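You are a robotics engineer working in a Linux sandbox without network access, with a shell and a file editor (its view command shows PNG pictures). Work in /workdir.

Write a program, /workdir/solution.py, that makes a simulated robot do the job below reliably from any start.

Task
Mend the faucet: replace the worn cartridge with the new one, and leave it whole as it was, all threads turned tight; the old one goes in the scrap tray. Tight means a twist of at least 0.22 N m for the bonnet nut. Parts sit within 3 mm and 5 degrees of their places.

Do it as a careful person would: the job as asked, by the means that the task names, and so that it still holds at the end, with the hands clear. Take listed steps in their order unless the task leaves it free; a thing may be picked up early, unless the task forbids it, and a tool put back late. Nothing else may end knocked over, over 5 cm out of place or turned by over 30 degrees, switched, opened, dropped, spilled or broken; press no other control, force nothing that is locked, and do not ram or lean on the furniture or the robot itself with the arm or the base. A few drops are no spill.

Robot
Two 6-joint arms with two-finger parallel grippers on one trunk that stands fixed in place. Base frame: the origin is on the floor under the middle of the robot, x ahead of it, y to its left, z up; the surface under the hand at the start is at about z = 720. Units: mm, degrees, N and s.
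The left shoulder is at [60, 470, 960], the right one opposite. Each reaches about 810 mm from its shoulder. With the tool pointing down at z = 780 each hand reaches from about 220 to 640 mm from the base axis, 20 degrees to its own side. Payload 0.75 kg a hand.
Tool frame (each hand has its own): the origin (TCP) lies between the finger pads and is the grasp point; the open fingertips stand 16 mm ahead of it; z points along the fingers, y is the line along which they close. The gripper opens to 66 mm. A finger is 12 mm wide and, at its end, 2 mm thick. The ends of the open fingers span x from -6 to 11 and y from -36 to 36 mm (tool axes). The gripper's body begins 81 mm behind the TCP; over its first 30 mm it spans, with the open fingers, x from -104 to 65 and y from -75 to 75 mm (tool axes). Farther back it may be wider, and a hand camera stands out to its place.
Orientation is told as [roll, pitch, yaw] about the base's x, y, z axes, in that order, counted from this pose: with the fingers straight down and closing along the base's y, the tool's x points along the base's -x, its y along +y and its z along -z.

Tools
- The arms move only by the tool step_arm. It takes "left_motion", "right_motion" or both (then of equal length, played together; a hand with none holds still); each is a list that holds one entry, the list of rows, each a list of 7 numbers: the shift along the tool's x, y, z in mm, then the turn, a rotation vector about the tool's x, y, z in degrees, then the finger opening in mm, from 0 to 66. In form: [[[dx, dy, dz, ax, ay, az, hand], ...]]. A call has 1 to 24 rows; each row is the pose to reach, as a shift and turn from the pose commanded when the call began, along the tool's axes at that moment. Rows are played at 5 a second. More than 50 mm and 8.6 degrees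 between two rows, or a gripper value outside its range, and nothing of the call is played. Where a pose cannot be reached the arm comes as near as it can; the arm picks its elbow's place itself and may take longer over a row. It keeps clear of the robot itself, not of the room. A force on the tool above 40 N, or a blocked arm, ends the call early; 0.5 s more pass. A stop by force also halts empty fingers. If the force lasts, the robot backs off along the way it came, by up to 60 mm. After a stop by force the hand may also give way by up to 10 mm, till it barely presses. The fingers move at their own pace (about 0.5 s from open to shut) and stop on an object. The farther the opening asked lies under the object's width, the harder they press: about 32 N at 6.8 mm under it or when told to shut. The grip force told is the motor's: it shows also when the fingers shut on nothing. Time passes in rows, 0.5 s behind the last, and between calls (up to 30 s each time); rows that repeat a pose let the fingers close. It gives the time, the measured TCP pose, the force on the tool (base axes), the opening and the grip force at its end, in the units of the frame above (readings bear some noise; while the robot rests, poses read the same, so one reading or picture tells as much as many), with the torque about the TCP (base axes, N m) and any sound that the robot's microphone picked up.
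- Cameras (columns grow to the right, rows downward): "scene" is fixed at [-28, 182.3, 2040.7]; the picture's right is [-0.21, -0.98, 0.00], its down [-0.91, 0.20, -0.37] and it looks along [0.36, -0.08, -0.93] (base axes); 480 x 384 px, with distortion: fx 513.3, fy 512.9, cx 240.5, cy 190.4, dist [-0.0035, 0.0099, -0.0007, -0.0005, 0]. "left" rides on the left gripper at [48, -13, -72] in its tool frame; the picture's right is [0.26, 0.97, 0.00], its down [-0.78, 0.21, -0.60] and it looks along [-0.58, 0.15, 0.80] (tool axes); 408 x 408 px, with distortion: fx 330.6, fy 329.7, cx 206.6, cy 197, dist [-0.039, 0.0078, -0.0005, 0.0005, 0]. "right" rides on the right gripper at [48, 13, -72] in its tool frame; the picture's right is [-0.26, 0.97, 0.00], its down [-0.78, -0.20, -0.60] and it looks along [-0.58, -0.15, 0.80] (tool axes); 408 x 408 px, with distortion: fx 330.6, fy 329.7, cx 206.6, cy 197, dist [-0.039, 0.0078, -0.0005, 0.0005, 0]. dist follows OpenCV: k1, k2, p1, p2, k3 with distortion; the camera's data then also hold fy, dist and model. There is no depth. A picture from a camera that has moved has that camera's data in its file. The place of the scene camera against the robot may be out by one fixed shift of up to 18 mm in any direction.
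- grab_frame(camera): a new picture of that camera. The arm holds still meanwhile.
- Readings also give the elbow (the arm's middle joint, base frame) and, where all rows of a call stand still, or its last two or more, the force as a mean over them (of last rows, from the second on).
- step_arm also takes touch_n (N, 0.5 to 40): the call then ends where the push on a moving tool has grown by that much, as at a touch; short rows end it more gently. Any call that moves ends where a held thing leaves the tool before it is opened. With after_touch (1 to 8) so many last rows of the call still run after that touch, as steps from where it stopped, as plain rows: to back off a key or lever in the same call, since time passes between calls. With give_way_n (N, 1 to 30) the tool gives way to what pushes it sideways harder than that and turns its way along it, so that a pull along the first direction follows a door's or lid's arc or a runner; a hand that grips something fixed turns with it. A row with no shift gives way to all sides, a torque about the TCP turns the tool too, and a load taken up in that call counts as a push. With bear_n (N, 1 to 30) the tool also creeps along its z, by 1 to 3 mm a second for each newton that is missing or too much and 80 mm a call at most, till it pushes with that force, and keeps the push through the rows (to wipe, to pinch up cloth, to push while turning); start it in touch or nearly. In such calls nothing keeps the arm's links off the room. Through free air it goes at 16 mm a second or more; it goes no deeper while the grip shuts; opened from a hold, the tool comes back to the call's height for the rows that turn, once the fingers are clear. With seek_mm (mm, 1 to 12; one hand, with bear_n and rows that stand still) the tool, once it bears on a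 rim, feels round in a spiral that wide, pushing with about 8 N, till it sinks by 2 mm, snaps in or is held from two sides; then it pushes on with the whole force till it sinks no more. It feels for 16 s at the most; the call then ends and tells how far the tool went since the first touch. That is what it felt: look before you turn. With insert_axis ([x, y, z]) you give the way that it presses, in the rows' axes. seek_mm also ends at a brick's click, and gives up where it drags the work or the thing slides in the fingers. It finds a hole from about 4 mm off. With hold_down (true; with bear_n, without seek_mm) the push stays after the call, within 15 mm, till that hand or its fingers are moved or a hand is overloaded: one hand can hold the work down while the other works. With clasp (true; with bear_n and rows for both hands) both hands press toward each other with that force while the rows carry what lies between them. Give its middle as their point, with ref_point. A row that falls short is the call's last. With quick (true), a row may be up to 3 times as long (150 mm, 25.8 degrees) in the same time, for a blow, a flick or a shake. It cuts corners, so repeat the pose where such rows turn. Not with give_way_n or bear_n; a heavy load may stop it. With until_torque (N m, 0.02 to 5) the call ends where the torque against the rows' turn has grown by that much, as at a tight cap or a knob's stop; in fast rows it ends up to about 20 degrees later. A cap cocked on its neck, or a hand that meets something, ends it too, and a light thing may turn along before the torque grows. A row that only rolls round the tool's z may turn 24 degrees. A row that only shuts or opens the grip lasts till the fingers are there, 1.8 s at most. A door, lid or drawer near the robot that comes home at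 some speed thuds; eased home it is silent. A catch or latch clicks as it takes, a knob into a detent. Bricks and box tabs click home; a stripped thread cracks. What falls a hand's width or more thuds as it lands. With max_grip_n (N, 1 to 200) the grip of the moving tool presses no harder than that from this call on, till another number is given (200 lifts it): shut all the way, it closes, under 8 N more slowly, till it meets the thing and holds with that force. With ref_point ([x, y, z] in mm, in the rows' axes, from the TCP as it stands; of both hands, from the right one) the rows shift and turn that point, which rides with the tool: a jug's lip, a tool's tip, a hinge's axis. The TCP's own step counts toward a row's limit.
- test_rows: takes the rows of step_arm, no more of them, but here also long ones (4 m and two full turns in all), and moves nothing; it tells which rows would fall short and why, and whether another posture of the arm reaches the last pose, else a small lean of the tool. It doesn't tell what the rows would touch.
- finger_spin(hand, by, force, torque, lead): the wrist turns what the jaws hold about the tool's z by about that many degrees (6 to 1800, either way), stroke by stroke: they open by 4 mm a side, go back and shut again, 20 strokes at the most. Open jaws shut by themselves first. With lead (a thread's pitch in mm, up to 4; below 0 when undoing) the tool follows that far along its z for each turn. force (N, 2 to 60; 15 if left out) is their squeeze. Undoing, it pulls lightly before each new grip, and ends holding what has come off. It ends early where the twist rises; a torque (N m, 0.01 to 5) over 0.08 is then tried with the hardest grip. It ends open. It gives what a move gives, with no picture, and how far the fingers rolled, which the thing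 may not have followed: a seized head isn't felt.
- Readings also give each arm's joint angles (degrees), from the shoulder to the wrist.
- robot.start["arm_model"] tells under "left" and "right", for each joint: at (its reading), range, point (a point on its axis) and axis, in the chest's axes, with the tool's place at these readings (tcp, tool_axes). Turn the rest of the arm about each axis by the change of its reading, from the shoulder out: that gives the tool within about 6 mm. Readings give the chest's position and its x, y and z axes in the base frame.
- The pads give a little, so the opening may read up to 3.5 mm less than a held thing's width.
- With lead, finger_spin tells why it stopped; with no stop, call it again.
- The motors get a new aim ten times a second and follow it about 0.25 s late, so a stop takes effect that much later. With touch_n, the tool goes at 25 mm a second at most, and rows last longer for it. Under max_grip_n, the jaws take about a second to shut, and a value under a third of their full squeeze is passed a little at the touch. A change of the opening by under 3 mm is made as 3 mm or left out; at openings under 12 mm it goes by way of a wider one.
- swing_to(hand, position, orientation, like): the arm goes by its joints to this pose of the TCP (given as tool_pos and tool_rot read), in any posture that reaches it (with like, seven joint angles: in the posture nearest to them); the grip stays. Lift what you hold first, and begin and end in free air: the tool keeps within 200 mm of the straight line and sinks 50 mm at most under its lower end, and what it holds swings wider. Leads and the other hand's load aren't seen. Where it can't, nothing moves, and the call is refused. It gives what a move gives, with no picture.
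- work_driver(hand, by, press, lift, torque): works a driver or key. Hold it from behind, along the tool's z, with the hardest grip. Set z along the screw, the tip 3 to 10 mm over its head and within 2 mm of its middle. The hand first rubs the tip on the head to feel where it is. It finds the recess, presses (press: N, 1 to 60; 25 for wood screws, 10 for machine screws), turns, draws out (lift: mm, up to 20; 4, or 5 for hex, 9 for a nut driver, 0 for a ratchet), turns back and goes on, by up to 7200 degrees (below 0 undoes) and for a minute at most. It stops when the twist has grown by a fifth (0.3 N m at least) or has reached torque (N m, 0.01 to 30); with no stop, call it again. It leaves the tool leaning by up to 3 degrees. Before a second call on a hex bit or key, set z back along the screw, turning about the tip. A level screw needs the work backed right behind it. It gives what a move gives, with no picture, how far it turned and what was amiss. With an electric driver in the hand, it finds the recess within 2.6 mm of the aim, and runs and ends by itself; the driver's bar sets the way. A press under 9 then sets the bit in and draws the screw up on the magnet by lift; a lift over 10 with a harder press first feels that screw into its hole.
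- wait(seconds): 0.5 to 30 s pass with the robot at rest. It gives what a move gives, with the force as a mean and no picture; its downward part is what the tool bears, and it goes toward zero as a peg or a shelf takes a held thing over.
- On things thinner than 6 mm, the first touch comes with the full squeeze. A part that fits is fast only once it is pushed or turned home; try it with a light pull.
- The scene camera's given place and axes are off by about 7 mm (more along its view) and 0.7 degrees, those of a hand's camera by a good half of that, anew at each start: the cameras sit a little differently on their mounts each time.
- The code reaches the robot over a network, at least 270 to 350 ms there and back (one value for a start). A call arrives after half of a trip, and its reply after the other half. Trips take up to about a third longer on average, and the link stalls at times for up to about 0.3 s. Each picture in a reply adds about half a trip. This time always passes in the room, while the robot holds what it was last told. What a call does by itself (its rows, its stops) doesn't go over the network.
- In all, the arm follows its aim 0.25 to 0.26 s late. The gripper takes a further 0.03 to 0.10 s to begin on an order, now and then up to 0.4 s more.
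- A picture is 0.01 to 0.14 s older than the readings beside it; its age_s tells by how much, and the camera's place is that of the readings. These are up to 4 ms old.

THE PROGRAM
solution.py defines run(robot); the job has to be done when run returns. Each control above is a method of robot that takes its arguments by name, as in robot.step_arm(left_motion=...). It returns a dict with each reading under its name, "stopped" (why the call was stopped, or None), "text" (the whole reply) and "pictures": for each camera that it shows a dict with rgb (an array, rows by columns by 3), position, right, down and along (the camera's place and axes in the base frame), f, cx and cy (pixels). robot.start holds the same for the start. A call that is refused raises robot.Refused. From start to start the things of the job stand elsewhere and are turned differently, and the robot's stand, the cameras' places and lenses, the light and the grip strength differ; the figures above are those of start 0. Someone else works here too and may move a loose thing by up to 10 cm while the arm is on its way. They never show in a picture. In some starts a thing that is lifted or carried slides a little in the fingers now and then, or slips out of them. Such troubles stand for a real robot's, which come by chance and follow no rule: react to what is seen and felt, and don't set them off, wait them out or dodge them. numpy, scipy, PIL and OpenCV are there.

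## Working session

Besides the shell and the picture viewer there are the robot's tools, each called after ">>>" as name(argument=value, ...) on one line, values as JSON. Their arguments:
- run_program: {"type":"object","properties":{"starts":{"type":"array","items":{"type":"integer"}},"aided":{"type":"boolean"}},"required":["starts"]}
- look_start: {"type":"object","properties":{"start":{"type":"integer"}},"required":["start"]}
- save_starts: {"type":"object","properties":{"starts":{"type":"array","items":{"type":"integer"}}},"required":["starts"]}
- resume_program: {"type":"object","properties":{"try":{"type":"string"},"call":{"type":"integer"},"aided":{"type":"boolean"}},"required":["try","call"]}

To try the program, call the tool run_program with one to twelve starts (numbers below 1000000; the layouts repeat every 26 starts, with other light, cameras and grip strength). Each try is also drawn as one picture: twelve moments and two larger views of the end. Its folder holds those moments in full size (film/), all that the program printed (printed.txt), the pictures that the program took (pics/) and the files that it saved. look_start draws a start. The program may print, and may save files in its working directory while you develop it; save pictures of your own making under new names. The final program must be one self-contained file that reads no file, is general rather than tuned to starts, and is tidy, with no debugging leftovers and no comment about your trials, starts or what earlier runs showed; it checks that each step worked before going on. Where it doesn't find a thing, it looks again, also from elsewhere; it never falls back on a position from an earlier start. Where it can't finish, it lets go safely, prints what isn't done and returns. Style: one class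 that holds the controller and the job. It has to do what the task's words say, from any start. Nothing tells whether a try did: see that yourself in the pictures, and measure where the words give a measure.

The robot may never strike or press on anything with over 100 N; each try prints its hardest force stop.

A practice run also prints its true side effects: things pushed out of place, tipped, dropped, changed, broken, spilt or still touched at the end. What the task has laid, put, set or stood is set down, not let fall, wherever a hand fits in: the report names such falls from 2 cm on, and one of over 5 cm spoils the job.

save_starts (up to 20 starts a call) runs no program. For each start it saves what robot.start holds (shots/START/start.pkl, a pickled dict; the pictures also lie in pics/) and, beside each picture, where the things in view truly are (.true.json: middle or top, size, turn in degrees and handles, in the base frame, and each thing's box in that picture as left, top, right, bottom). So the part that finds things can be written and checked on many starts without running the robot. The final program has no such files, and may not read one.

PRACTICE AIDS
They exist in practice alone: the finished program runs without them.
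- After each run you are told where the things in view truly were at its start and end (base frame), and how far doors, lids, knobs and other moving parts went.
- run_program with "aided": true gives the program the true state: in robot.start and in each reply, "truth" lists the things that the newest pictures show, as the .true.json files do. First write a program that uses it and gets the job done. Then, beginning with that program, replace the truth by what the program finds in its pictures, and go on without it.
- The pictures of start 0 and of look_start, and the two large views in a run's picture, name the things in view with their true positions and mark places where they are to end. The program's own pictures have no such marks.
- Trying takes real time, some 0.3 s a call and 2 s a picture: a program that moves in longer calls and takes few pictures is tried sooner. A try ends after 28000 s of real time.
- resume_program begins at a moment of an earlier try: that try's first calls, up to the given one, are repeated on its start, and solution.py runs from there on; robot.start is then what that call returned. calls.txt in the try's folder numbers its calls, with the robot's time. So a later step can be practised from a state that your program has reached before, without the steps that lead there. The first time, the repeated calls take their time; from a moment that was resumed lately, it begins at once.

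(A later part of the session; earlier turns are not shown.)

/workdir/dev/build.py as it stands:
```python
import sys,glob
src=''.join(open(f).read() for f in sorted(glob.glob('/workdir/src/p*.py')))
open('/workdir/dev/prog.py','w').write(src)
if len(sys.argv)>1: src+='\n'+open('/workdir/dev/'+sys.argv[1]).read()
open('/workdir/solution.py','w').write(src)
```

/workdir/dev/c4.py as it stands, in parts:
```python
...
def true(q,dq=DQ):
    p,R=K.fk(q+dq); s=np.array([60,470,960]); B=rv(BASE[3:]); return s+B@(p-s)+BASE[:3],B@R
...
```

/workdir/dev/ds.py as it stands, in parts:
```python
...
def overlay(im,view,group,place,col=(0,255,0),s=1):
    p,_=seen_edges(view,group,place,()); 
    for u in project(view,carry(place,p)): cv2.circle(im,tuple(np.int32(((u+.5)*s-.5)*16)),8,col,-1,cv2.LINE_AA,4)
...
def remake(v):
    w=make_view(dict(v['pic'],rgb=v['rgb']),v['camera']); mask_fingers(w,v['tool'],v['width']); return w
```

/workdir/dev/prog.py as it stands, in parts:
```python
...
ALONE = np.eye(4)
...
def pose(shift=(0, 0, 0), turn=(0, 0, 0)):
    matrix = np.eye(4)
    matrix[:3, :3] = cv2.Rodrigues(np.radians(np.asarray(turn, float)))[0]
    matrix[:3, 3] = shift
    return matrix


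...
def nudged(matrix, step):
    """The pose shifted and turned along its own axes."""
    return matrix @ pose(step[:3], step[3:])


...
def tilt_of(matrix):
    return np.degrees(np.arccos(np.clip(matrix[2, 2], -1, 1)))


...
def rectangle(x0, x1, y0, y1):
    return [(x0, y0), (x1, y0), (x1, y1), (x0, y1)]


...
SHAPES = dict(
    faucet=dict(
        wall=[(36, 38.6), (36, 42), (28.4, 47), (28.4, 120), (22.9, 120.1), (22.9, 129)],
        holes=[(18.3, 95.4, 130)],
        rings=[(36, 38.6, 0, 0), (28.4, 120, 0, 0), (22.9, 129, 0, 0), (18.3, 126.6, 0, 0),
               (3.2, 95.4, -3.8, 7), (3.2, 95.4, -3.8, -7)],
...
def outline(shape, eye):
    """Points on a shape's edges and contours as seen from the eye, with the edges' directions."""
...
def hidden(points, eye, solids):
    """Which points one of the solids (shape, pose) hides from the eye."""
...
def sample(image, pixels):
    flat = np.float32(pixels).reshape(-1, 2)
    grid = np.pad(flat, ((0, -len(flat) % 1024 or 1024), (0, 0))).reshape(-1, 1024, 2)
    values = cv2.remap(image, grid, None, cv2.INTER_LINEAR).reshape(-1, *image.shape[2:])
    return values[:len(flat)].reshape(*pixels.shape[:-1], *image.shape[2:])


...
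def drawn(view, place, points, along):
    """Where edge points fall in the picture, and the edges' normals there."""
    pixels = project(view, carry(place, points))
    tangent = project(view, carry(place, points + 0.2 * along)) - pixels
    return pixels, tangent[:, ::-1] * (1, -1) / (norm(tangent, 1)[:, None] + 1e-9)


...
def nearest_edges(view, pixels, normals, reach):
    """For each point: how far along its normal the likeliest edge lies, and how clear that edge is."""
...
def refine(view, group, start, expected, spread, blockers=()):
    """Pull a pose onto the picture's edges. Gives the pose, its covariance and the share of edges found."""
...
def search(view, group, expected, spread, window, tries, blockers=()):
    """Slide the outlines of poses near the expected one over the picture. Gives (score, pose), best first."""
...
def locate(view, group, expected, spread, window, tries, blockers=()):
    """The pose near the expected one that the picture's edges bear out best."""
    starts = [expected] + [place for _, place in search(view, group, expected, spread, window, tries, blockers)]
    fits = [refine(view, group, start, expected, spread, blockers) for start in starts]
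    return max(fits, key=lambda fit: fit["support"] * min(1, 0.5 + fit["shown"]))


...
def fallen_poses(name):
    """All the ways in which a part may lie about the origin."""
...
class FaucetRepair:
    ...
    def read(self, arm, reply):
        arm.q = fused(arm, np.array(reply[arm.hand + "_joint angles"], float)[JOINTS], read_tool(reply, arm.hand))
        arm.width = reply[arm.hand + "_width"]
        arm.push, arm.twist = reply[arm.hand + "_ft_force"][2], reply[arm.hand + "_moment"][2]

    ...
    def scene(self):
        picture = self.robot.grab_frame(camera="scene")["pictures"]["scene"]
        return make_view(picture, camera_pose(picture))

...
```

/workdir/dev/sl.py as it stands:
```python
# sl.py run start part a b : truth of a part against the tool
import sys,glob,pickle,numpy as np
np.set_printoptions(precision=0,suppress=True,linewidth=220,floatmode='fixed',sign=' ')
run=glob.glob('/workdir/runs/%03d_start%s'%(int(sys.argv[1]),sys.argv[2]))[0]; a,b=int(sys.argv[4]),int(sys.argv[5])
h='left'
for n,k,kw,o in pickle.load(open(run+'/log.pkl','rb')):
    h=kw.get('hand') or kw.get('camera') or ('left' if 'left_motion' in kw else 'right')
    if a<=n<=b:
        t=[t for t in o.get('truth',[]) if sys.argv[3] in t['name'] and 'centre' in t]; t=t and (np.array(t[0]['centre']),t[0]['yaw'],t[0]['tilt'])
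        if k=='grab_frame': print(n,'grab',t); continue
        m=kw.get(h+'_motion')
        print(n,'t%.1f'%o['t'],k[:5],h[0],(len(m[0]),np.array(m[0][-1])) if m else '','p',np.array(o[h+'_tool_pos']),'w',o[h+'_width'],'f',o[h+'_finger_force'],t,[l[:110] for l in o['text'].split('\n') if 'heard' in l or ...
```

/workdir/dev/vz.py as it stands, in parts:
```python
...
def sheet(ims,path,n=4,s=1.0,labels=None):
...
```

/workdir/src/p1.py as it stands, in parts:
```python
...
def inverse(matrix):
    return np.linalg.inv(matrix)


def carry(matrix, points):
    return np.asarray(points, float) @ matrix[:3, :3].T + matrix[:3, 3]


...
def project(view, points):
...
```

View /workdir/start0/pics/000_scene.png

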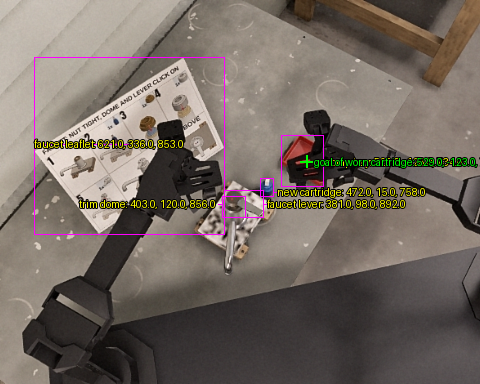

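```bash
cd /workdir/dev; python build.py; cat > d4.py <<'E'
from ds import *
L=pickle.load(open('/workdir/dev/lost.pkl','rb'))
seen={}
for i,v in enumerate(L):
    t=v['truth'].get(v['lost'])
    if t: seen.setdefault((v['run'],v['lost']),[]).append(i)
for k,ii in seen.items():
    t=L[ii[-1]]['truth'][k[1]]; F=L[ii[0]]['places']['faucet']
    print(k,ii,np.int32(t['centre']),'rel',np.int32(carry(inverse(F),t['centre'])),'tilt',t['tilt'],'yaw',t['yaw'],t.get('size'),t.get('foot_top_z'))
ims=[]
for k,ii in seen.items():
    t=L[ii[-1]]['truth'][k[1]]
    if k[1]=='lever' and t['tilt']>20:
        for i in ii:
            v=L[i]; w=remake(v); im=cv2.resize(v['rgb'],None,fx=2,fy=2,interpolation=cv2.INTER_CUBIC)
            u=np.int32(2*project(w,np.array([t['centre']],float))[0]); im=np.pad(im,((220,220),(220,220),(0,0))); ims.append(im[u[1]+20:u[1]+420,u[0]:u[0]+440])
sheet(ims,'/workdir/dev/s.png',3)
E
python d4.py
```

```text
('035_start19', 'dome') [0, 1, 2] [ 403  120  857] rel [   8    2  137] tilt 0 yaw -35.0 [57.0, 56.0, 32.0] [841.0, 873.0]
('035_start20', 'worn') [3, 4, 5] [ 407  415  738] rel [-205 -204   18] tilt 90 yaw -56.0 [35.0, 38.0, 77.0] [716.0, 759.0]
('035_start20', 'new') [6, 7, 8] [ 337   36  759] rel [ 113   11   39] tilt 0 yaw 61.0 [35.0, 38.0, 77.0] [720.0, 797.0]
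('035_start20', 'dome') [9, 10, 11] [ 420  472  736] rel [-255 -235   16] tilt 0 yaw 7.0 [57.0, 56.0, 32.0] [720.0, 752.0]
('035_start21', 'lever') [12, 13, 14] [ 490  151  893] rel [ 26  -2 173] tilt 0 yaw -92.0 [44.0, 105.0, 38.0] [874.0, 912.0]
('035_start21', 'new') [15, 16, 17] [ 355    9  739] rel [ 161  139   19] tilt 90 yaw -11.0 [35.0, 38.0, 77.0] [714.0, 764.0]
('035_start22', 'lever') [18, 19, 20] [ 636  260  734] rel [-224 -226   14] tilt 175 yaw -66.0 [44.0, 105.0, 38.0] [710.0, 758.0]
('035_start22', 'dome') [21, 22, 23] [ 420   50  857] rel [-12 -12 137] tilt 0 yaw -91.0 [57.0, 56.0, 32.0] [841.0, 873.0]
('035_start22', 'new') [24, 25] [ 536   51  759] rel [-128  -15   39] tilt 0 yaw -50.0 [35.0, 38.0, 77.0] [720.0, 797.0]
('035_start23', 'worn') [26, 27] [ 643   51  759] rel [-87 165  39] tilt 0 yaw -43.0 [35.0, 38.0, 77.0] [720.0, 797.0]
('035_start23', 'new') [28, 29, 30] [513 -25 738] rel [  59  129   18] tilt 90 yaw -89.0 [35.0, 38.0, 77.0] [715.0, 761.0]
('035_start23', 'nut') [31, 32, 33] [ 445  475  731] rel [-240 -276   11] tilt 180 yaw -139.0 [51.0, 50.0, 22.0] [720.0, 742.0]
('035_start23', 'dome') [34, 35, 36] [ 518  226  736] rel [-119  -47   16] tilt 180 yaw 136.0 [57.0, 56.0, 32.0] [720.0, 752.0]
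('035_start23', 'lever') [37, 38, 39] [ 359  377  734] rel [-110 -266   14] tilt 175 yaw 79.0 [44.0, 105.0, 38.0] [710.0, 758.0]
('035_start24', 'dome') [40, 41, 42] [ 403  120  857] rel [   6    1  137] tilt 0 yaw -47.0 [57.0, 56.0, 32.0] [841.0, 873.0]
('035_start24', 'new') [43, 44, 45] [ 598   16  739] rel [-55 213  19] tilt 90 yaw -61.0 [35.0, 38.0, 77.0] [715.0, 763.0]
('035_start25', 'worn') [46, 47] [ 721  179  759] rel [-198  -10   39] tilt 0 yaw -70.0 [35.0, 38.0, 77.0] [720.0, 797.0]
('035_start25', 'new') [48, 49, 50] [ 414   52  759] rel [ 110  109   39] tilt 0 yaw 25.0 [35.0, 38.0, 77.0] [720.0, 797.0]
('035_start25', 'nut') [51, 52, 53] [ 365  319  731] rel [ 154 -158   11] tilt 180 yaw 17.0 [51.0, 50.0, 22.0] [720.0, 742.0]
('035_start25', 'dome') [54, 55, 56] [ 389  244  736] rel [131 -82  16] tilt 0 yaw -136.0 [57.0, 56.0, 32.0] [720.0, 752.0]
('035_start25', 'lever') [57, 58, 59] [ 472  422  739] rel [  45 -258   19] tilt 0 yaw -96.0 [44.0, 105.0, 38.0] [720.0, 758.0]
('035_start26', 'worn') [60, 61, 62] [ 434  339  739] rel [-172 -135   19] tilt 90 yaw -13.0 [35.0, 38.0, 77.0] [717.0, 761.0]
('035_start26', 'new') [63, 64, 65] [476 -46 736] rel [  72  164   16] tilt 90 yaw -1.0 [35.0, 38.0, 77.0] [711.0, 762.0]
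('035_start26', 'nut') [66, 67, 68] [ 410  381  731] rel [-185 -182   11] tilt 180 yaw -148.0 [51.0, 50.0, 22.0] [720.0, 742.0]
('035_start26', 'dome') [69, 70, 71] [ 527  241  736] rel [-167    0   16] tilt 0 yaw -150.0 [57.0, 56.0, 32.0] [720.0, 752.0]
('035_start27', 'worn') [72, 73, 74] [434 -30 736] rel [  81  126   16] tilt 90 yaw -28.0 [35.0, 38.0, 77.0] [711.0, 762.0]
('035_start27', 'new') [75, 76, 77] [490 -51 738] rel [  56  180   18] tilt 90 yaw 130.0 [35.0, 38.0, 77.0] [717.0, 758.0]
('035_start27', 'nut') [78, 79, 80] [ 309  276  731] rel [ -46 -178   11] tilt 180 yaw 109.0 [51.0, 50.0, 22.0] [720.0, 742.0]
('035_start27', 'dome') [81, 82, 83] [ 450  272  736] rel [-143  -76   16] tilt 0 yaw -116.0 [57.0, 56.0, 32.0] [720.0, 752.0]
('035_start28', 'lever') [87, 88, 89] [416 -43 737] rel [ 100  189   17] tilt 90 yaw 113.0 [44.0, 105.0, 38.0] [705.0, 768.0]
('035_start28', 'dome') [90, 91, 92] [ 520  150  857] rel [ -3  -4 137] tilt 0 yaw -88.0 [57.0, 56.0, 32.0] [841.0, 873.0]
('035_start28', 'new') [93, 94, 95] [ 415   14  737] rel [ 101  132   17] tilt 90 yaw -125.0 [35.0, 38.0, 77.0] [713.0, 761.0]
('035_start30', 'lever') [96, 97, 98] [ 390   51  893] rel [  39    5  173] tilt 0 yaw -92.0 [44.0, 105.0, 38.0] [874.0, 912.0]
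```

View /workdir/dev/s.png

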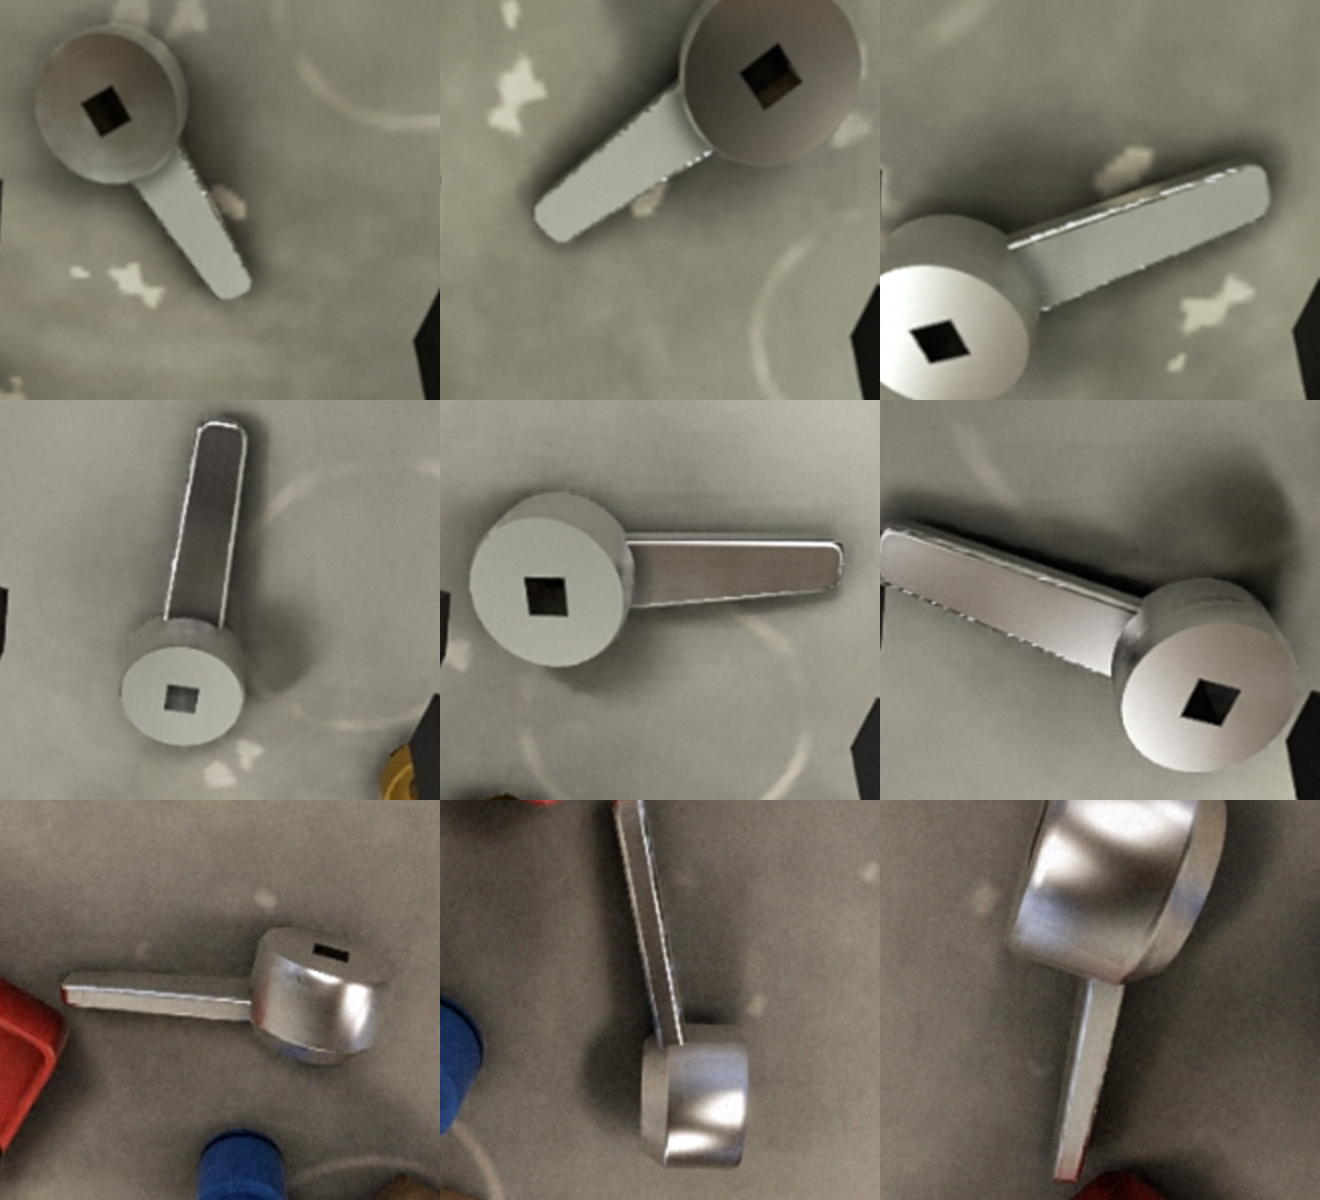

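```bash
cd /workdir/dev; cat > d5.py <<'E'
from ds import *
from scipy.optimize import minimize
L=pickle.load(open('/workdir/dev/lost.pkl','rb'))
def shape(p):
    w0,w1,Ln,b,t,s,h=p
    sq=rectangle(-h,h,-h,h)
    return dict(SHAPES['lever'],blocks=[([(15,-w0),(Ln,-w1),(Ln,w1),(15,w0)],b,t,s,'t'),(sq,0,5,0,'')])
p0=np.array([11,7.2,82.5,14.3,20.5,0.19,5.3])
SHAPES['lever']=shape(p0)
import prog
def withhole(p):
    s=shape(p); h=p[6]; c=rectangle(-h,h,-h,h); s['lines']=[((*a,0),(*b,0)) for a,b in zip(c,c[1:]+c[:1])]; return s
items=[]
for i in (18,19,20,37,38,39,87,88,89,57,58,59,12,13,14):
    v=L[i]; w=remake(v); t=v['truth']['lever']; g=[(withhole(p0),ALONE)]; c=[]
    for p in fallen_poses('lever'):
        if abs(tilt_of(p)-t['tilt'])<30:
            at=pose((*t['centre'][:2],720 if t['centre'][2]<800 else 874))@p
            if t['tilt']<5: at=at@pose((-30,0,0))
            c+=search(w,g,at,np.array([0,0,0,2,2,5]),30,4)[:1]
    c.sort(key=lambda x:-x[0])
    f=max((locate(w,g,p,np.array([4,4,4,5,5,5]),8,30) for _,p in c[:5]),key=lambda f:f['support'])
    print(i,np.array([x[0] for x in c[:4]]),'%.2f'%f['support'],'%.0f'%tilt_of(f['pose']),f['pose'][:3,3],f['pose'][2,:3]); items.append([v,w,f['pose']])
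p=p0.copy()
for it in range(4):
    rows=[];rhs=[]
    for item in items:
        v,w,P=item; g=[(withhole(p),ALONE)]; P=item[2]=refine(w,g,P,P,np.array([5,5,5,5,5,5.]))['pose']
        eye=carry(inverse(P),w['camera'][:3,3]); pts,al=outline(withhole(p),eye); ok=~hidden(pts,eye,g)&(sample(w['free'],project(w,carry(P,pts)))>.9)
        px,n=drawn(w,P,pts,al); off,cl=nearest_edges(w,px,n,3); wt=np.sqrt(cl*ok/(1+off**2)**2)
        Jp=[]
        for k in range(7):
            d=np.eye(7)[k]*1e-4; q=outline(withhole(p+d),eye)[0]; Jp.append(((project(w,carry(P,q))-px)*n).sum(1)/1e-4 if len(q)==len(pts) else 0*off)
        Jx=np.array([((project(w,carry(nudged(P,s),pts))-px)*n).sum(1)*100 for s in np.eye(6)/100]).T*wt[:,None]
        Q=np.eye(len(pts))-Jx@np.linalg.pinv(Jx); rows.append(Q@(np.array(Jp).T*wt[:,None])); rhs.append(Q@(off*wt))
    p=p+np.linalg.lstsq(np.vstack(rows),np.concatenate(rhs))[0]; print(p)
ims=[]
for v,w,P in items[:12]:
    g=[(withhole(p),ALONE)]; f=refine(w,g,P,P,np.array([5,5,5,5,5,5.])); print('%.2f'%f['support'],end=' ')
    im=cv2.resize(v['rgb'],None,fx=2,fy=2,interpolation=cv2.INTER_CUBIC); overlay(im,w,g,f['pose'],s=2); t=v['truth']['lever']
    u=np.int32(2*project(w,np.array([t['centre']],float))[0]); im=np.pad(im,((220,220),(220,220),(0,0))); ims.append(im[u[1]+20:u[1]+420,u[0]:u[0]+440])
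sheet(ims,'/workdir/dev/s.png',3,0.8)
E
python d5.py
```

```text
18 [ 0.21  0.15  0.13  0.13] 0.76 174 [ 599.99  228.82  747.09] [ 0.10 -0.04 -0.99]
19 [ 0.15  0.12  0.11  0.10] 0.46 177 [ 598.90  231.46  744.80] [-0.01 -0.05 -1.00]
20 [ 0.11  0.10  0.09  0.09] 0.72 174 [ 599.07  229.88  750.86] [ 0.09 -0.05 -0.99]
37 [ 0.27  0.18  0.16  0.15] 0.81 173 [ 388.93  361.83  748.57] [ 0.13 -0.01 -0.99]
38 [ 0.34  0.30  0.19  0.14] 0.88 173 [ 388.09  363.05  749.10] [ 0.12 -0.04 -0.99]
39 [ 0.15  0.14  0.14  0.14] 0.62 173 [ 387.58  362.01  750.40] [ 0.13  0.03 -0.99]
87 [ 0.17  0.16  0.11  0.11] 0.54 90 [382.01 -26.01 742.88] [-0.11 -0.99  0.01]
88 [ 0.22  0.18  0.18  0.17] 0.75 88 [383.16 -25.07 739.32] [-0.16 -0.99  0.04]
89 [ 0.17  0.17  0.14  0.14] 0.63 86 [384.14 -25.42 739.40] [-0.13 -0.99  0.06]
57 [ 0.30  0.24  0.23  0.19] 0.73 2 [ 501.15  433.03  718.39] [-0.03 -0.02  1.00]
58 [ 0.26  0.22  0.21  0.17] 0.74 1 [ 499.64  431.84  719.13] [-0.00  0.01  1.00]
59 [ 0.23  0.19  0.15  0.12] 0.66 1 [ 500.34  431.69  719.19] [-0.02  0.01  1.00]
12 [ 0.27  0.18  0.17  0.16] 0.57 1 [ 517.14  148.50  873.87] [-0.02  0.01  1.00]
13 [ 0.28  0.21  0.20  0.14] 0.65 0 [ 516.68  149.05  873.26] [-0.00 -0.01  1.00]
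14 [ 0.33  0.24  0.17  0.11] 0.66 0 [ 516.47  148.54  874.46] [-0.00  0.00  1.00]
[ 11.04   7.21  82.46  14.30  20.49   0.19   5.50]
[ 11.07   7.22  82.44  14.30  20.49   0.19   5.55]
[ 11.09   7.22  82.41  14.30  20.48   0.19   5.56]
[ 11.11   7.22  82.39  14.31  20.46   0.20   5.57]
0.72 0.45 0.73 0.78 0.89 0.64 0.53 0.75 0.64 0.73 0.76 0.65 
```

View /workdir/dev/s.png

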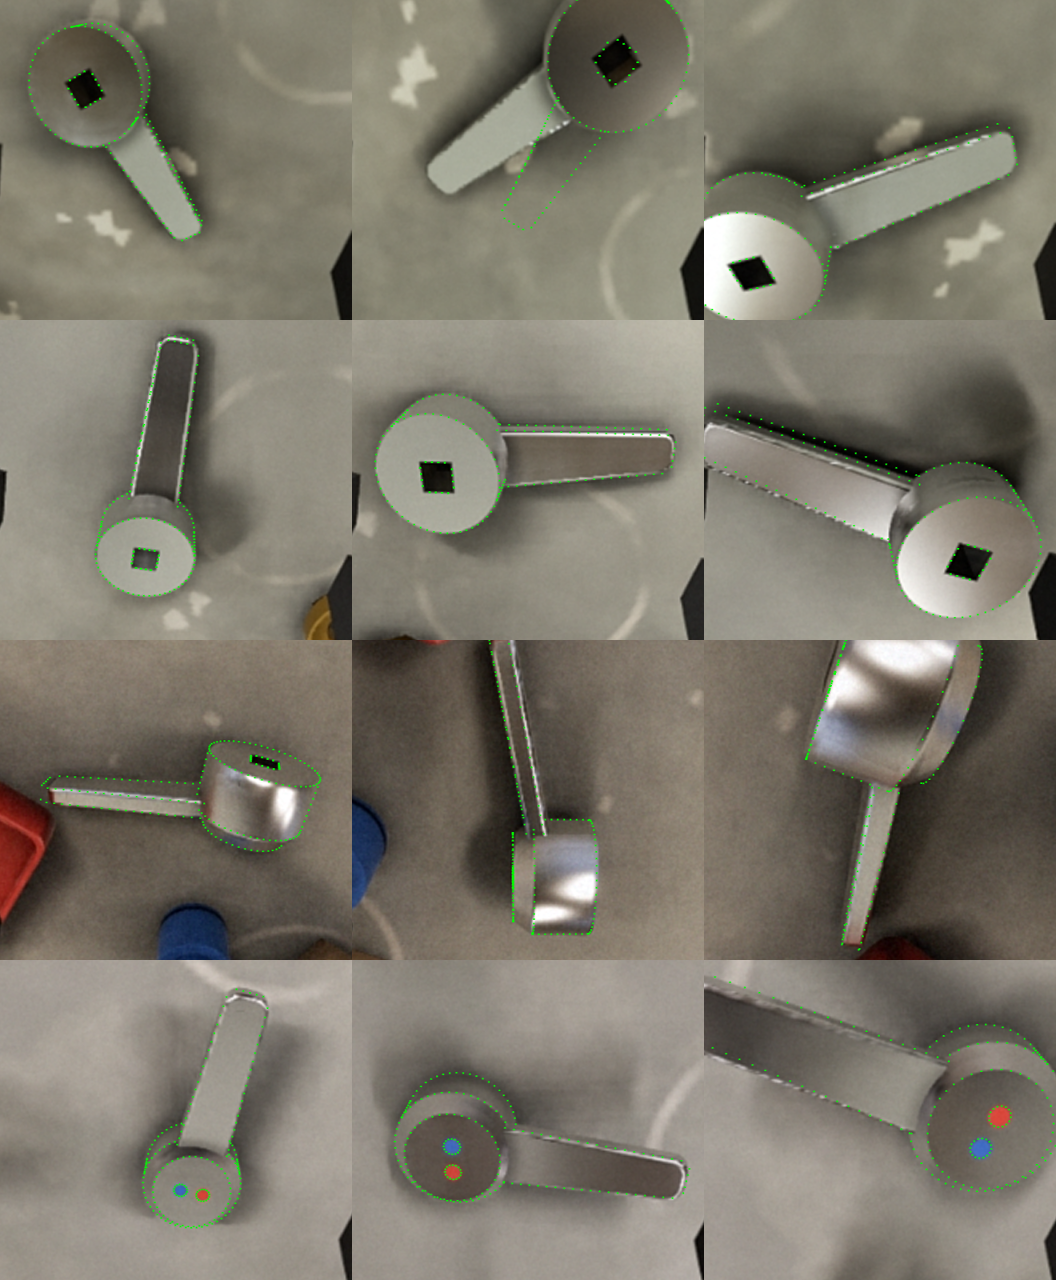

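```bash
cd /workdir/dev; cat > d6.py <<'E'
from ds import *
L=pickle.load(open('/workdir/dev/lost.pkl','rb'))
ims=[]
for i in map(int,sys.argv[1:]):
    v=L[i]; w=remake(v); t=v['truth'][v['lost']]; s=3
    im=cv2.resize(v['rgb'],None,fx=s,fy=s,interpolation=cv2.INTER_CUBIC)
    u=np.int32(s*project(w,np.array([t['centre']],float))[0]); im=np.pad(im,((220,220),(220,220),(0,0))); ims.append(im[u[1]+20:u[1]+420,u[0]:u[0]+440])
sheet(ims,'/workdir/dev/s.png',3,0.8)
E
python d6.py 31 32 33 34 35 36 53 68 80 5 30 74
```

```text
(no output)
```

View /workdir/dev/s.png

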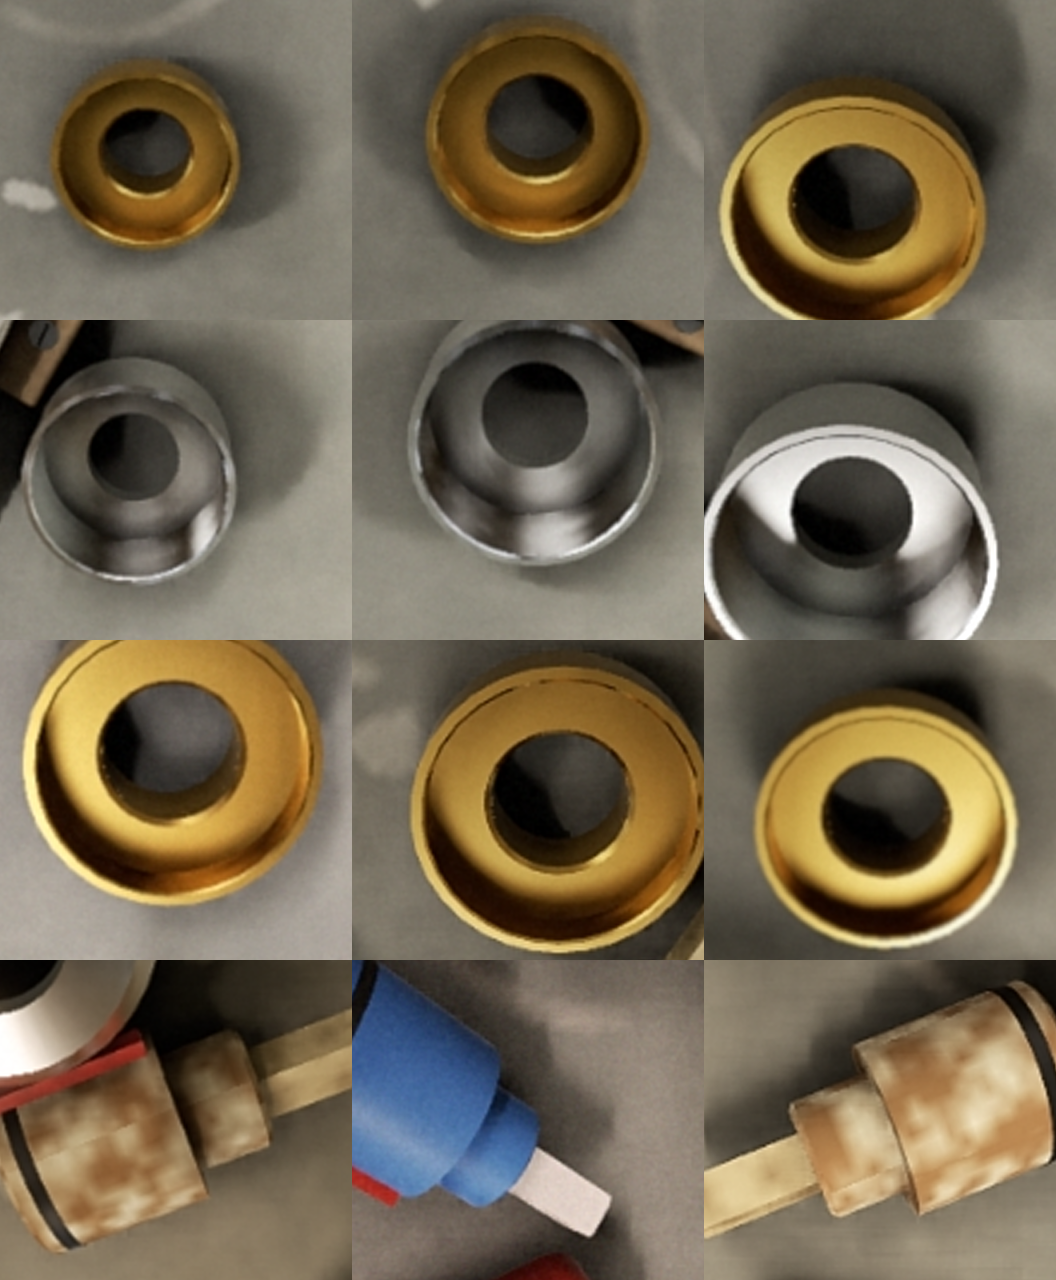

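```bash
cd /workdir; for d in runs/035_*; do echo "== $d"; cat $d/printed.txt | cut -c1-160; done; python - <<'E'
import pickle,glob,json
print(open(glob.glob('/workdir/shots/0/pics/*scene.true.json')[0]).read()[:1500])
E
```

```text
== runs/035_start19
lever from [ 406  132  931] -> [ 135 -146   62] tilt 90 d 389
dome from [ 406  124  942] -> [ 403  120  857] tilt 0 d 5
new from [ 309   22  817] -> [ 263   72  739] tilt 90 d 68
== runs/035_start20
worn from [ 408  121  903] -> [ 407  415  738] tilt 90 d 293
new from [ 359   39  803] -> [ 337   36  759] tilt 0 d 23
nut from [ 296  475  788] -> [ 261  476  731] tilt 180 d 36
dome from [ 372  450  800] -> [ 420  472  736] tilt 0 d 52
lever from [ 331  301  787] -> [ 301  179  734] tilt 175 d 126
== runs/035_start21
lever from [ 519  148  914] -> [ 490  151  893] tilt 0 d 29
new from [341 -52 778] -> [ 355    9  739] tilt 90 d 63
== runs/035_start22
lever from [ 410   42  937] -> [ 636  260  734] tilt 175 d 313
dome from [ 403   35  914] -> [ 420   50  857] tilt 0 d 22
new from [ 525   36  787] -> [ 536   51  759] tilt 0 d 18
== runs/035_start23
worn from [ 464  114  900] -> [ 643   51  759] tilt 0 d 190
new from [451 -55 773] -> [513 -25 738] tilt 90 d 69
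nut from [ 381  443  811] -> [ 445  475  731] tilt 180 d 71
dome from [ 499  348  806] -> [ 518  226  736] tilt 180 d 124
lever from [ 382  308  835] -> [ 359  377  734] tilt 175 d 73
== runs/035_start24
lever from [ 409  127  930] -> [241 -62  56] tilt 180 d 254
dome from [ 407  126  938] -> [ 403  120  857] tilt 0 d 8
new from [ 516   24  805] -> [ 598   16  739] tilt 90 d 82
== runs/035_start25
worn from [ 518  167  878] -> [ 721  179  759] tilt 0 d 203
new from [ 417   64  776] -> [ 414   52  759] tilt 0 d 13
nut from [ 349  333  771] -> [ 365  319  731] tilt 180 d 21
dome from [ 345  207  776] -> [ 389  244  736] tilt 0 d 57
lever from [ 536  432  778] -> [ 472  422  739] tilt 0 d 65
== runs/035_start26
worn from [ 403  118  895] -> [ 434  339  739] tilt 90 d 222
new from [ 472    6  790] -> [476 -46 736] tilt 90 d 52
nut from [ 401  381  794] -> [ 410  381  731] tilt 180 d 8
dome from [ 481  289  838] -> [ 527  241  736] tilt 0 d 66
lever from [ 330  337  826] -> [ 192  334  734] tilt 175 d 138
== runs/035_start27
worn from [ 405  117  891] -> [434 -30 736] tilt 90 d 150
new from [ 517    1  775] -> [490 -51 738] tilt 90 d 59
nut from [ 339  256  777] -> [ 309  276  731] tilt 180 d 36
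dome from [ 455  333  812] -> [ 450  272  736] tilt 0 d 62
lever from [ 347  342  772] -> [ 318  361  788] tilt 13 d 35
== runs/035_start28
lever from [ 517  148  906] -> [416 -43 737] tilt 90 d 216
dome from [ 516  146  905] -> [ 520  150  857] tilt 0 d 5
new from [ 473    4  774] -> [ 415   14  737] tilt 90 d 59
== runs/035_start29
se(arm)
    ~~~~~~~~~^^^^^
  File "solution.py", line 791, in lose
    raise RuntimeError("the %s has slipped out of the fingers" % NAMES[name])
RuntimeError: the lever has slipped out of the fingers

== runs/035_start30
lever from [ 430   57  923] -> [ 390   51  893] tilt 0 d 41
new from [ 294   49  838] -> [ 260  109  737] tilt 90 d 68
{"time_s": 0.0, "things": [{"name": "new cartridge", "centre": [472.0, 15.0, 758.0], "size": [35.0, 38.0, 77.0], "yaw": 68.0, "tilt": 0, "foot_top_z": [720.0, 797.0], "box": [260, 178, 273, 196]}, {"name": "trim dome", "centre": [403.0, 120.0, 856.0], "size": [57.0, 56.0, 32.0], "yaw": -45.0, "tilt": 0, "foot_top_z": [840.0, 872.0], "box": [222, 196, 245, 217]}, {"name": "faucet lever", "centre": [381.0, 98.0, 892.0], "size": [44.0, 105.0, 38.0], "yaw": -45.0, "tilt": 0, "foot_top_z": [873.0, 911.0], "box": [224, 190, 263, 217]}, {"name": "scrap tray", "top": [529.0, -123.0, 724.0], "size": [120.0, 90.0], "yaw": 45.0}, {"name": "scrap tray", "centre": [529.0, -123.0, 734.0], "size": [130.0, 100.0, 28.0], "yaw": 45.0, "tilt": 0, "foot_top_z": [720.0, 748.0], "box": [281, 135, 323, 186]}, {"name": "faucet leaflet", "centre": [621.0, 336.0, 853.0], "size": [420.0, 193.0, 265.0], "yaw": -64.0, "tilt": 0, "foot_top_z": [720.0, 985.0], "box": [34, 57, 224, 234]}]}
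```

```bash
cd /workdir; python dev/sv.py 34; ls runs/034_start13 runs/034_start13/film; python dev/sl.py 34 13 lever 30 50 | cut -c1-230;  python dev/sl.py 34 14 dome 368 382 | cut -c1-230
```

```text
034_start10 375 faucet l [-7 -3  3] w43 tilt1; 376 faucet l [-2 -7  3] w43 tilt1
034_start109 
034_start11 217 worn car [ 0  1  4] w9 tilt15
034_start12 
034_start13 45 faucet l [ 340 -339  885] w0 tilt56
034_start14 232 new cart [ 0  6  5] w9 tilt2; 377 trim dom [-50  26 170] w0 tilt177
034_start15 
034_start16 
034_start17 
034_start18 263 new cart [  1   3  32] w0 tilt0; 275 new cart [-3  2  4] w9 tilt0
034_start8 161 worn car [  8   0  15] w9 tilt12; 163 worn car [-2 17  4] w0 tilt43
034_start9 
runs/034_start13:
calls.txt
film
film.png
log.pkl
pics
printed.txt
solution.py
state26.pkl
state48.pkl
trace.txt
views.pkl

runs/034_start13/film:
00_0s.png
01_12s.png
02_22s.png
03_38s.png
04_55s.png
05_60s.png
06_76s.png
07_82s.png
08_94s.png
09_104s.png
10_112s.png
11_129s.png
30 t85.7 step_ l (12, array([  58., -180.,   94.,    0.,    1.,  -23.,   66.])) p [ 402.  190.  925.] w 66.0 f 0.1 (array([ 381.,  169.,  892.]), -45.0, 0) []
31 grab (array([ 381.,  169.,  892.]), -45.0, 0)
32 t88.7 step_ l (5, array([-0., -0.,  8., -0., -0., -0., 66.])) p [ 403.  191.  917.] w 66.0 f 0.1 (array([ 381.,  169.,  892.]), -45.0, 0) []
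33 t90.8 step_ l (6, array([-0.,  0., 22., -0., -0., -0., 66.])) p [ 403.  191.  895.] w 66.0 f 0.1 (array([ 381.,  169.,  892.]), -45.0, 0) []
34 t92.7 step_ l (2, array([ 0.,  0.,  0.,  0.,  0.,  0.,  0.])) p [ 403.  191.  895.] w 43.0 f 32.5 (array([ 381.,  169.,  892.]), -45.0, 0) []
35 t94.0 step_ l (2, array([ 0., -0., -5.,  0.,  0.,  0.,  0.])) p [ 402.  191.  895.] w 43.0 f 32.9 (array([ 381.,  169.,  892.]), -45.0, 0) []
36 t95.3 step_ l (2, array([ 0., -0., -5.,  0.,  0.,  0.,  0.])) p [ 402.  191.  898.] w 43.0 f 33.4 (array([ 381.,  169.,  895.]), -45.0, 0) ['heard: pop']
37 t96.5 step_ l (2, array([ 0., -0., -5.,  0.,  0.,  0.,  0.])) p [ 402.  191.  901.] w 43.0 f 32.6 (array([ 381.,  169.,  898.]), -45.0, 1) []
38 t97.8 step_ l (2, array([ 0., -0., -5.,  0.,  0.,  0.,  0.])) p [ 402.  191.  904.] w 43.0 f 32.6 (array([ 381.,  169.,  900.]), -45.0, 1) []
39 t99.0 step_ l (2, array([ 0., -0., -5.,  0.,  0.,  0.,  0.])) p [ 402.  191.  907.] w 43.0 f 33.7 (array([ 381.,  169.,  904.]), -45.0, 1) []
40 t100.2 step_ l (2, array([ 0., -0., -5.,  0.,  0.,  0.,  0.])) p [ 402.  191.  912.] w 43.0 f 33.2 (array([ 381.,  170.,  909.]), -45.0, 1) []
41 t101.5 step_ l (2, array([ 0., -0., -5.,  0.,  0.,  0.,  0.])) p [ 402.  191.  917.] w 43.0 f 33.5 (array([ 380.,  170.,  914.]), -45.0, 1) []
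42 t102.5 swing l  p [ 402.  191.  917.] w 43.0 f 33.1 (array([ 381.,  170.,  914.]), -45.0, 1) []
43 t104.4 step_ l (5, array([-0., -1., -8.,  2.,  0., -0.,  0.])) p [ 403.  191.  922.] w 43.0 f 33.1 (array([ 381.,  169.,  919.]), -45.0, 0) []
44 grab (array([ 381.,  169.,  919.]), -45.0, 0)
45 t107.1 step_ l (5, array([  0.,  -0., -46.,  -0.,   0.,   0.,   0.])) p [ 402.  192.  972.] w 0.0 f 25.6 (array([ 405., -314.,   85.]), 60.0, 56) ['heard: thud, thud', 'stopped in row 4 (left hand): the held thing left the tool
46 t108.8 step_ l (2, array([  0.,   0.,   0.,   0.,   0.,   0.,  66.])) p [ 401.  192.  971.] w 66.0 f 0.1 (array([ 612., -267.,   14.]), -99.0, 175) []
47 t109.9 swing l  p [ 402.  191.  971.] w 66.0 f 0.0 (array([ 612., -267.,   14.]), -99.0, 175) []
48 t112.3 step_ l (8, array([  0.,  -0., -45.,   0.,   0.,   0.,  66.])) p [  401.   192.  1017.] w 66.0 f 0.1 (array([ 612., -267.,   14.]), -99.0, 175) []
49 t125.8 step_ l (12, array([-118.,  148.,  -47.,   -0.,   -1.,   23.,   66.])) p [  370.   379.  1064.] w 66.0 f 0.0 (array([ 612., -267.,   14.]), -99.0, 175) []
50 t129.0 step_ l (12, array([ 50., 149.,   2.,  -1.,  -0.,  23.,  66.])) p [  260.   492.  1061.] w 66.0 f 0.0 (array([ 612., -267.,   14.]), -99.0, 175) []
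368 t755.2 step_ l (17, array([132.,  34.,  15.,   0.,   0., -68.,  66.])) p [ 544.  425.  892.] w 65.9 f 0.1 (array([ 544.,  424.,  736.]), -96.0, 0) []
369 t757.4 step_ l (7, array([-2., -2., 95.,  0.,  0.,  0., 66.])) p [ 543.  425.  797.] w 65.9 f 0.1 (array([ 544.,  424.,  736.]), -96.0, 0) []
370 grab (array([ 544.,  424.,  736.]), -96.0, 0)
371 t760.1 step_ l (7, array([-1., -1., 28.,  0.,  0.,  0., 66.])) p [ 544.  425.  769.] w 65.9 f 0.1 (array([ 544.,  424.,  736.]), -96.0, 0) []
372 t762.2 step_ l (6, array([-1., -1., 22.,  0.,  0.,  0., 66.])) p [ 546.  425.  747.] w 65.9 f 0.1 (array([ 544.,  424.,  736.]), -96.0, 0) []
373 t763.8 step_ l (4, array([ 0.,  0., -1., -0.,  0., -0., 66.])) p [ 545.  424.  747.] w 65.9 f 0.0 (array([ 544.,  424.,  736.]), -96.0, 0) []
374 t765.2 step_ l (2, array([ 0.,  0.,  0.,  0.,  0.,  0.,  0.])) p [ 544.  425.  747.] w 55.4 f 33.2 (array([ 544.,  424.,  736.]), -96.0, 0) []
375 t767.4 step_ l (7, array([  1.,   1., -30.,  -0.,   0.,  -0.,   0.])) p [ 545.  425.  780.] w 55.4 f 32.9 (array([ 544.,  424.,  769.]), -96.0, 0) []
376 grab (array([ 544.,  425.,  769.]), -96.0, 0)
377 t770.3 step_ l (10, array([   5.,    4., -193.,   -0.,   -0.,   -0.,    0.])) p [ 554.  427.  920.] w 0.0 f 25.5 (array([ 600.,  454.,  738.]), -3.0, 177) ['stopped in row 5 (left hand): the held thing left the tool; the comma
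378 t771.9 step_ l (2, array([  0.,   0.,   0.,   0.,   0.,   0.,  66.])) p [ 554.  426.  919.] w 65.6 f 0.1 (array([ 600.,  455.,  736.]), -2.0, 180) []
379 t772.9 swing l  p [ 553.  426.  919.] w 65.6 f 0.1 (array([ 600.,  455.,  736.]), -2.0, 180) []
380 t775.4 step_ l (8, array([  1.,   1., -45.,  -0.,   0.,  -0.,  66.])) p [ 553.  427.  967.] w 65.6 f 0.0 (array([ 600.,  455.,  736.]), -2.0, 180) []
381 t778.2 step_ l (10, array([ -4.,  -3., 169.,   0.,   0.,   0.,  66.])) p [ 552.  424.  796.] w 65.6 f 0.1 (array([ 600.,  455.,  736.]), -2.0, 180) []
382 grab (array([ 600.,  455.,  736.]), -2.0, 180)
```

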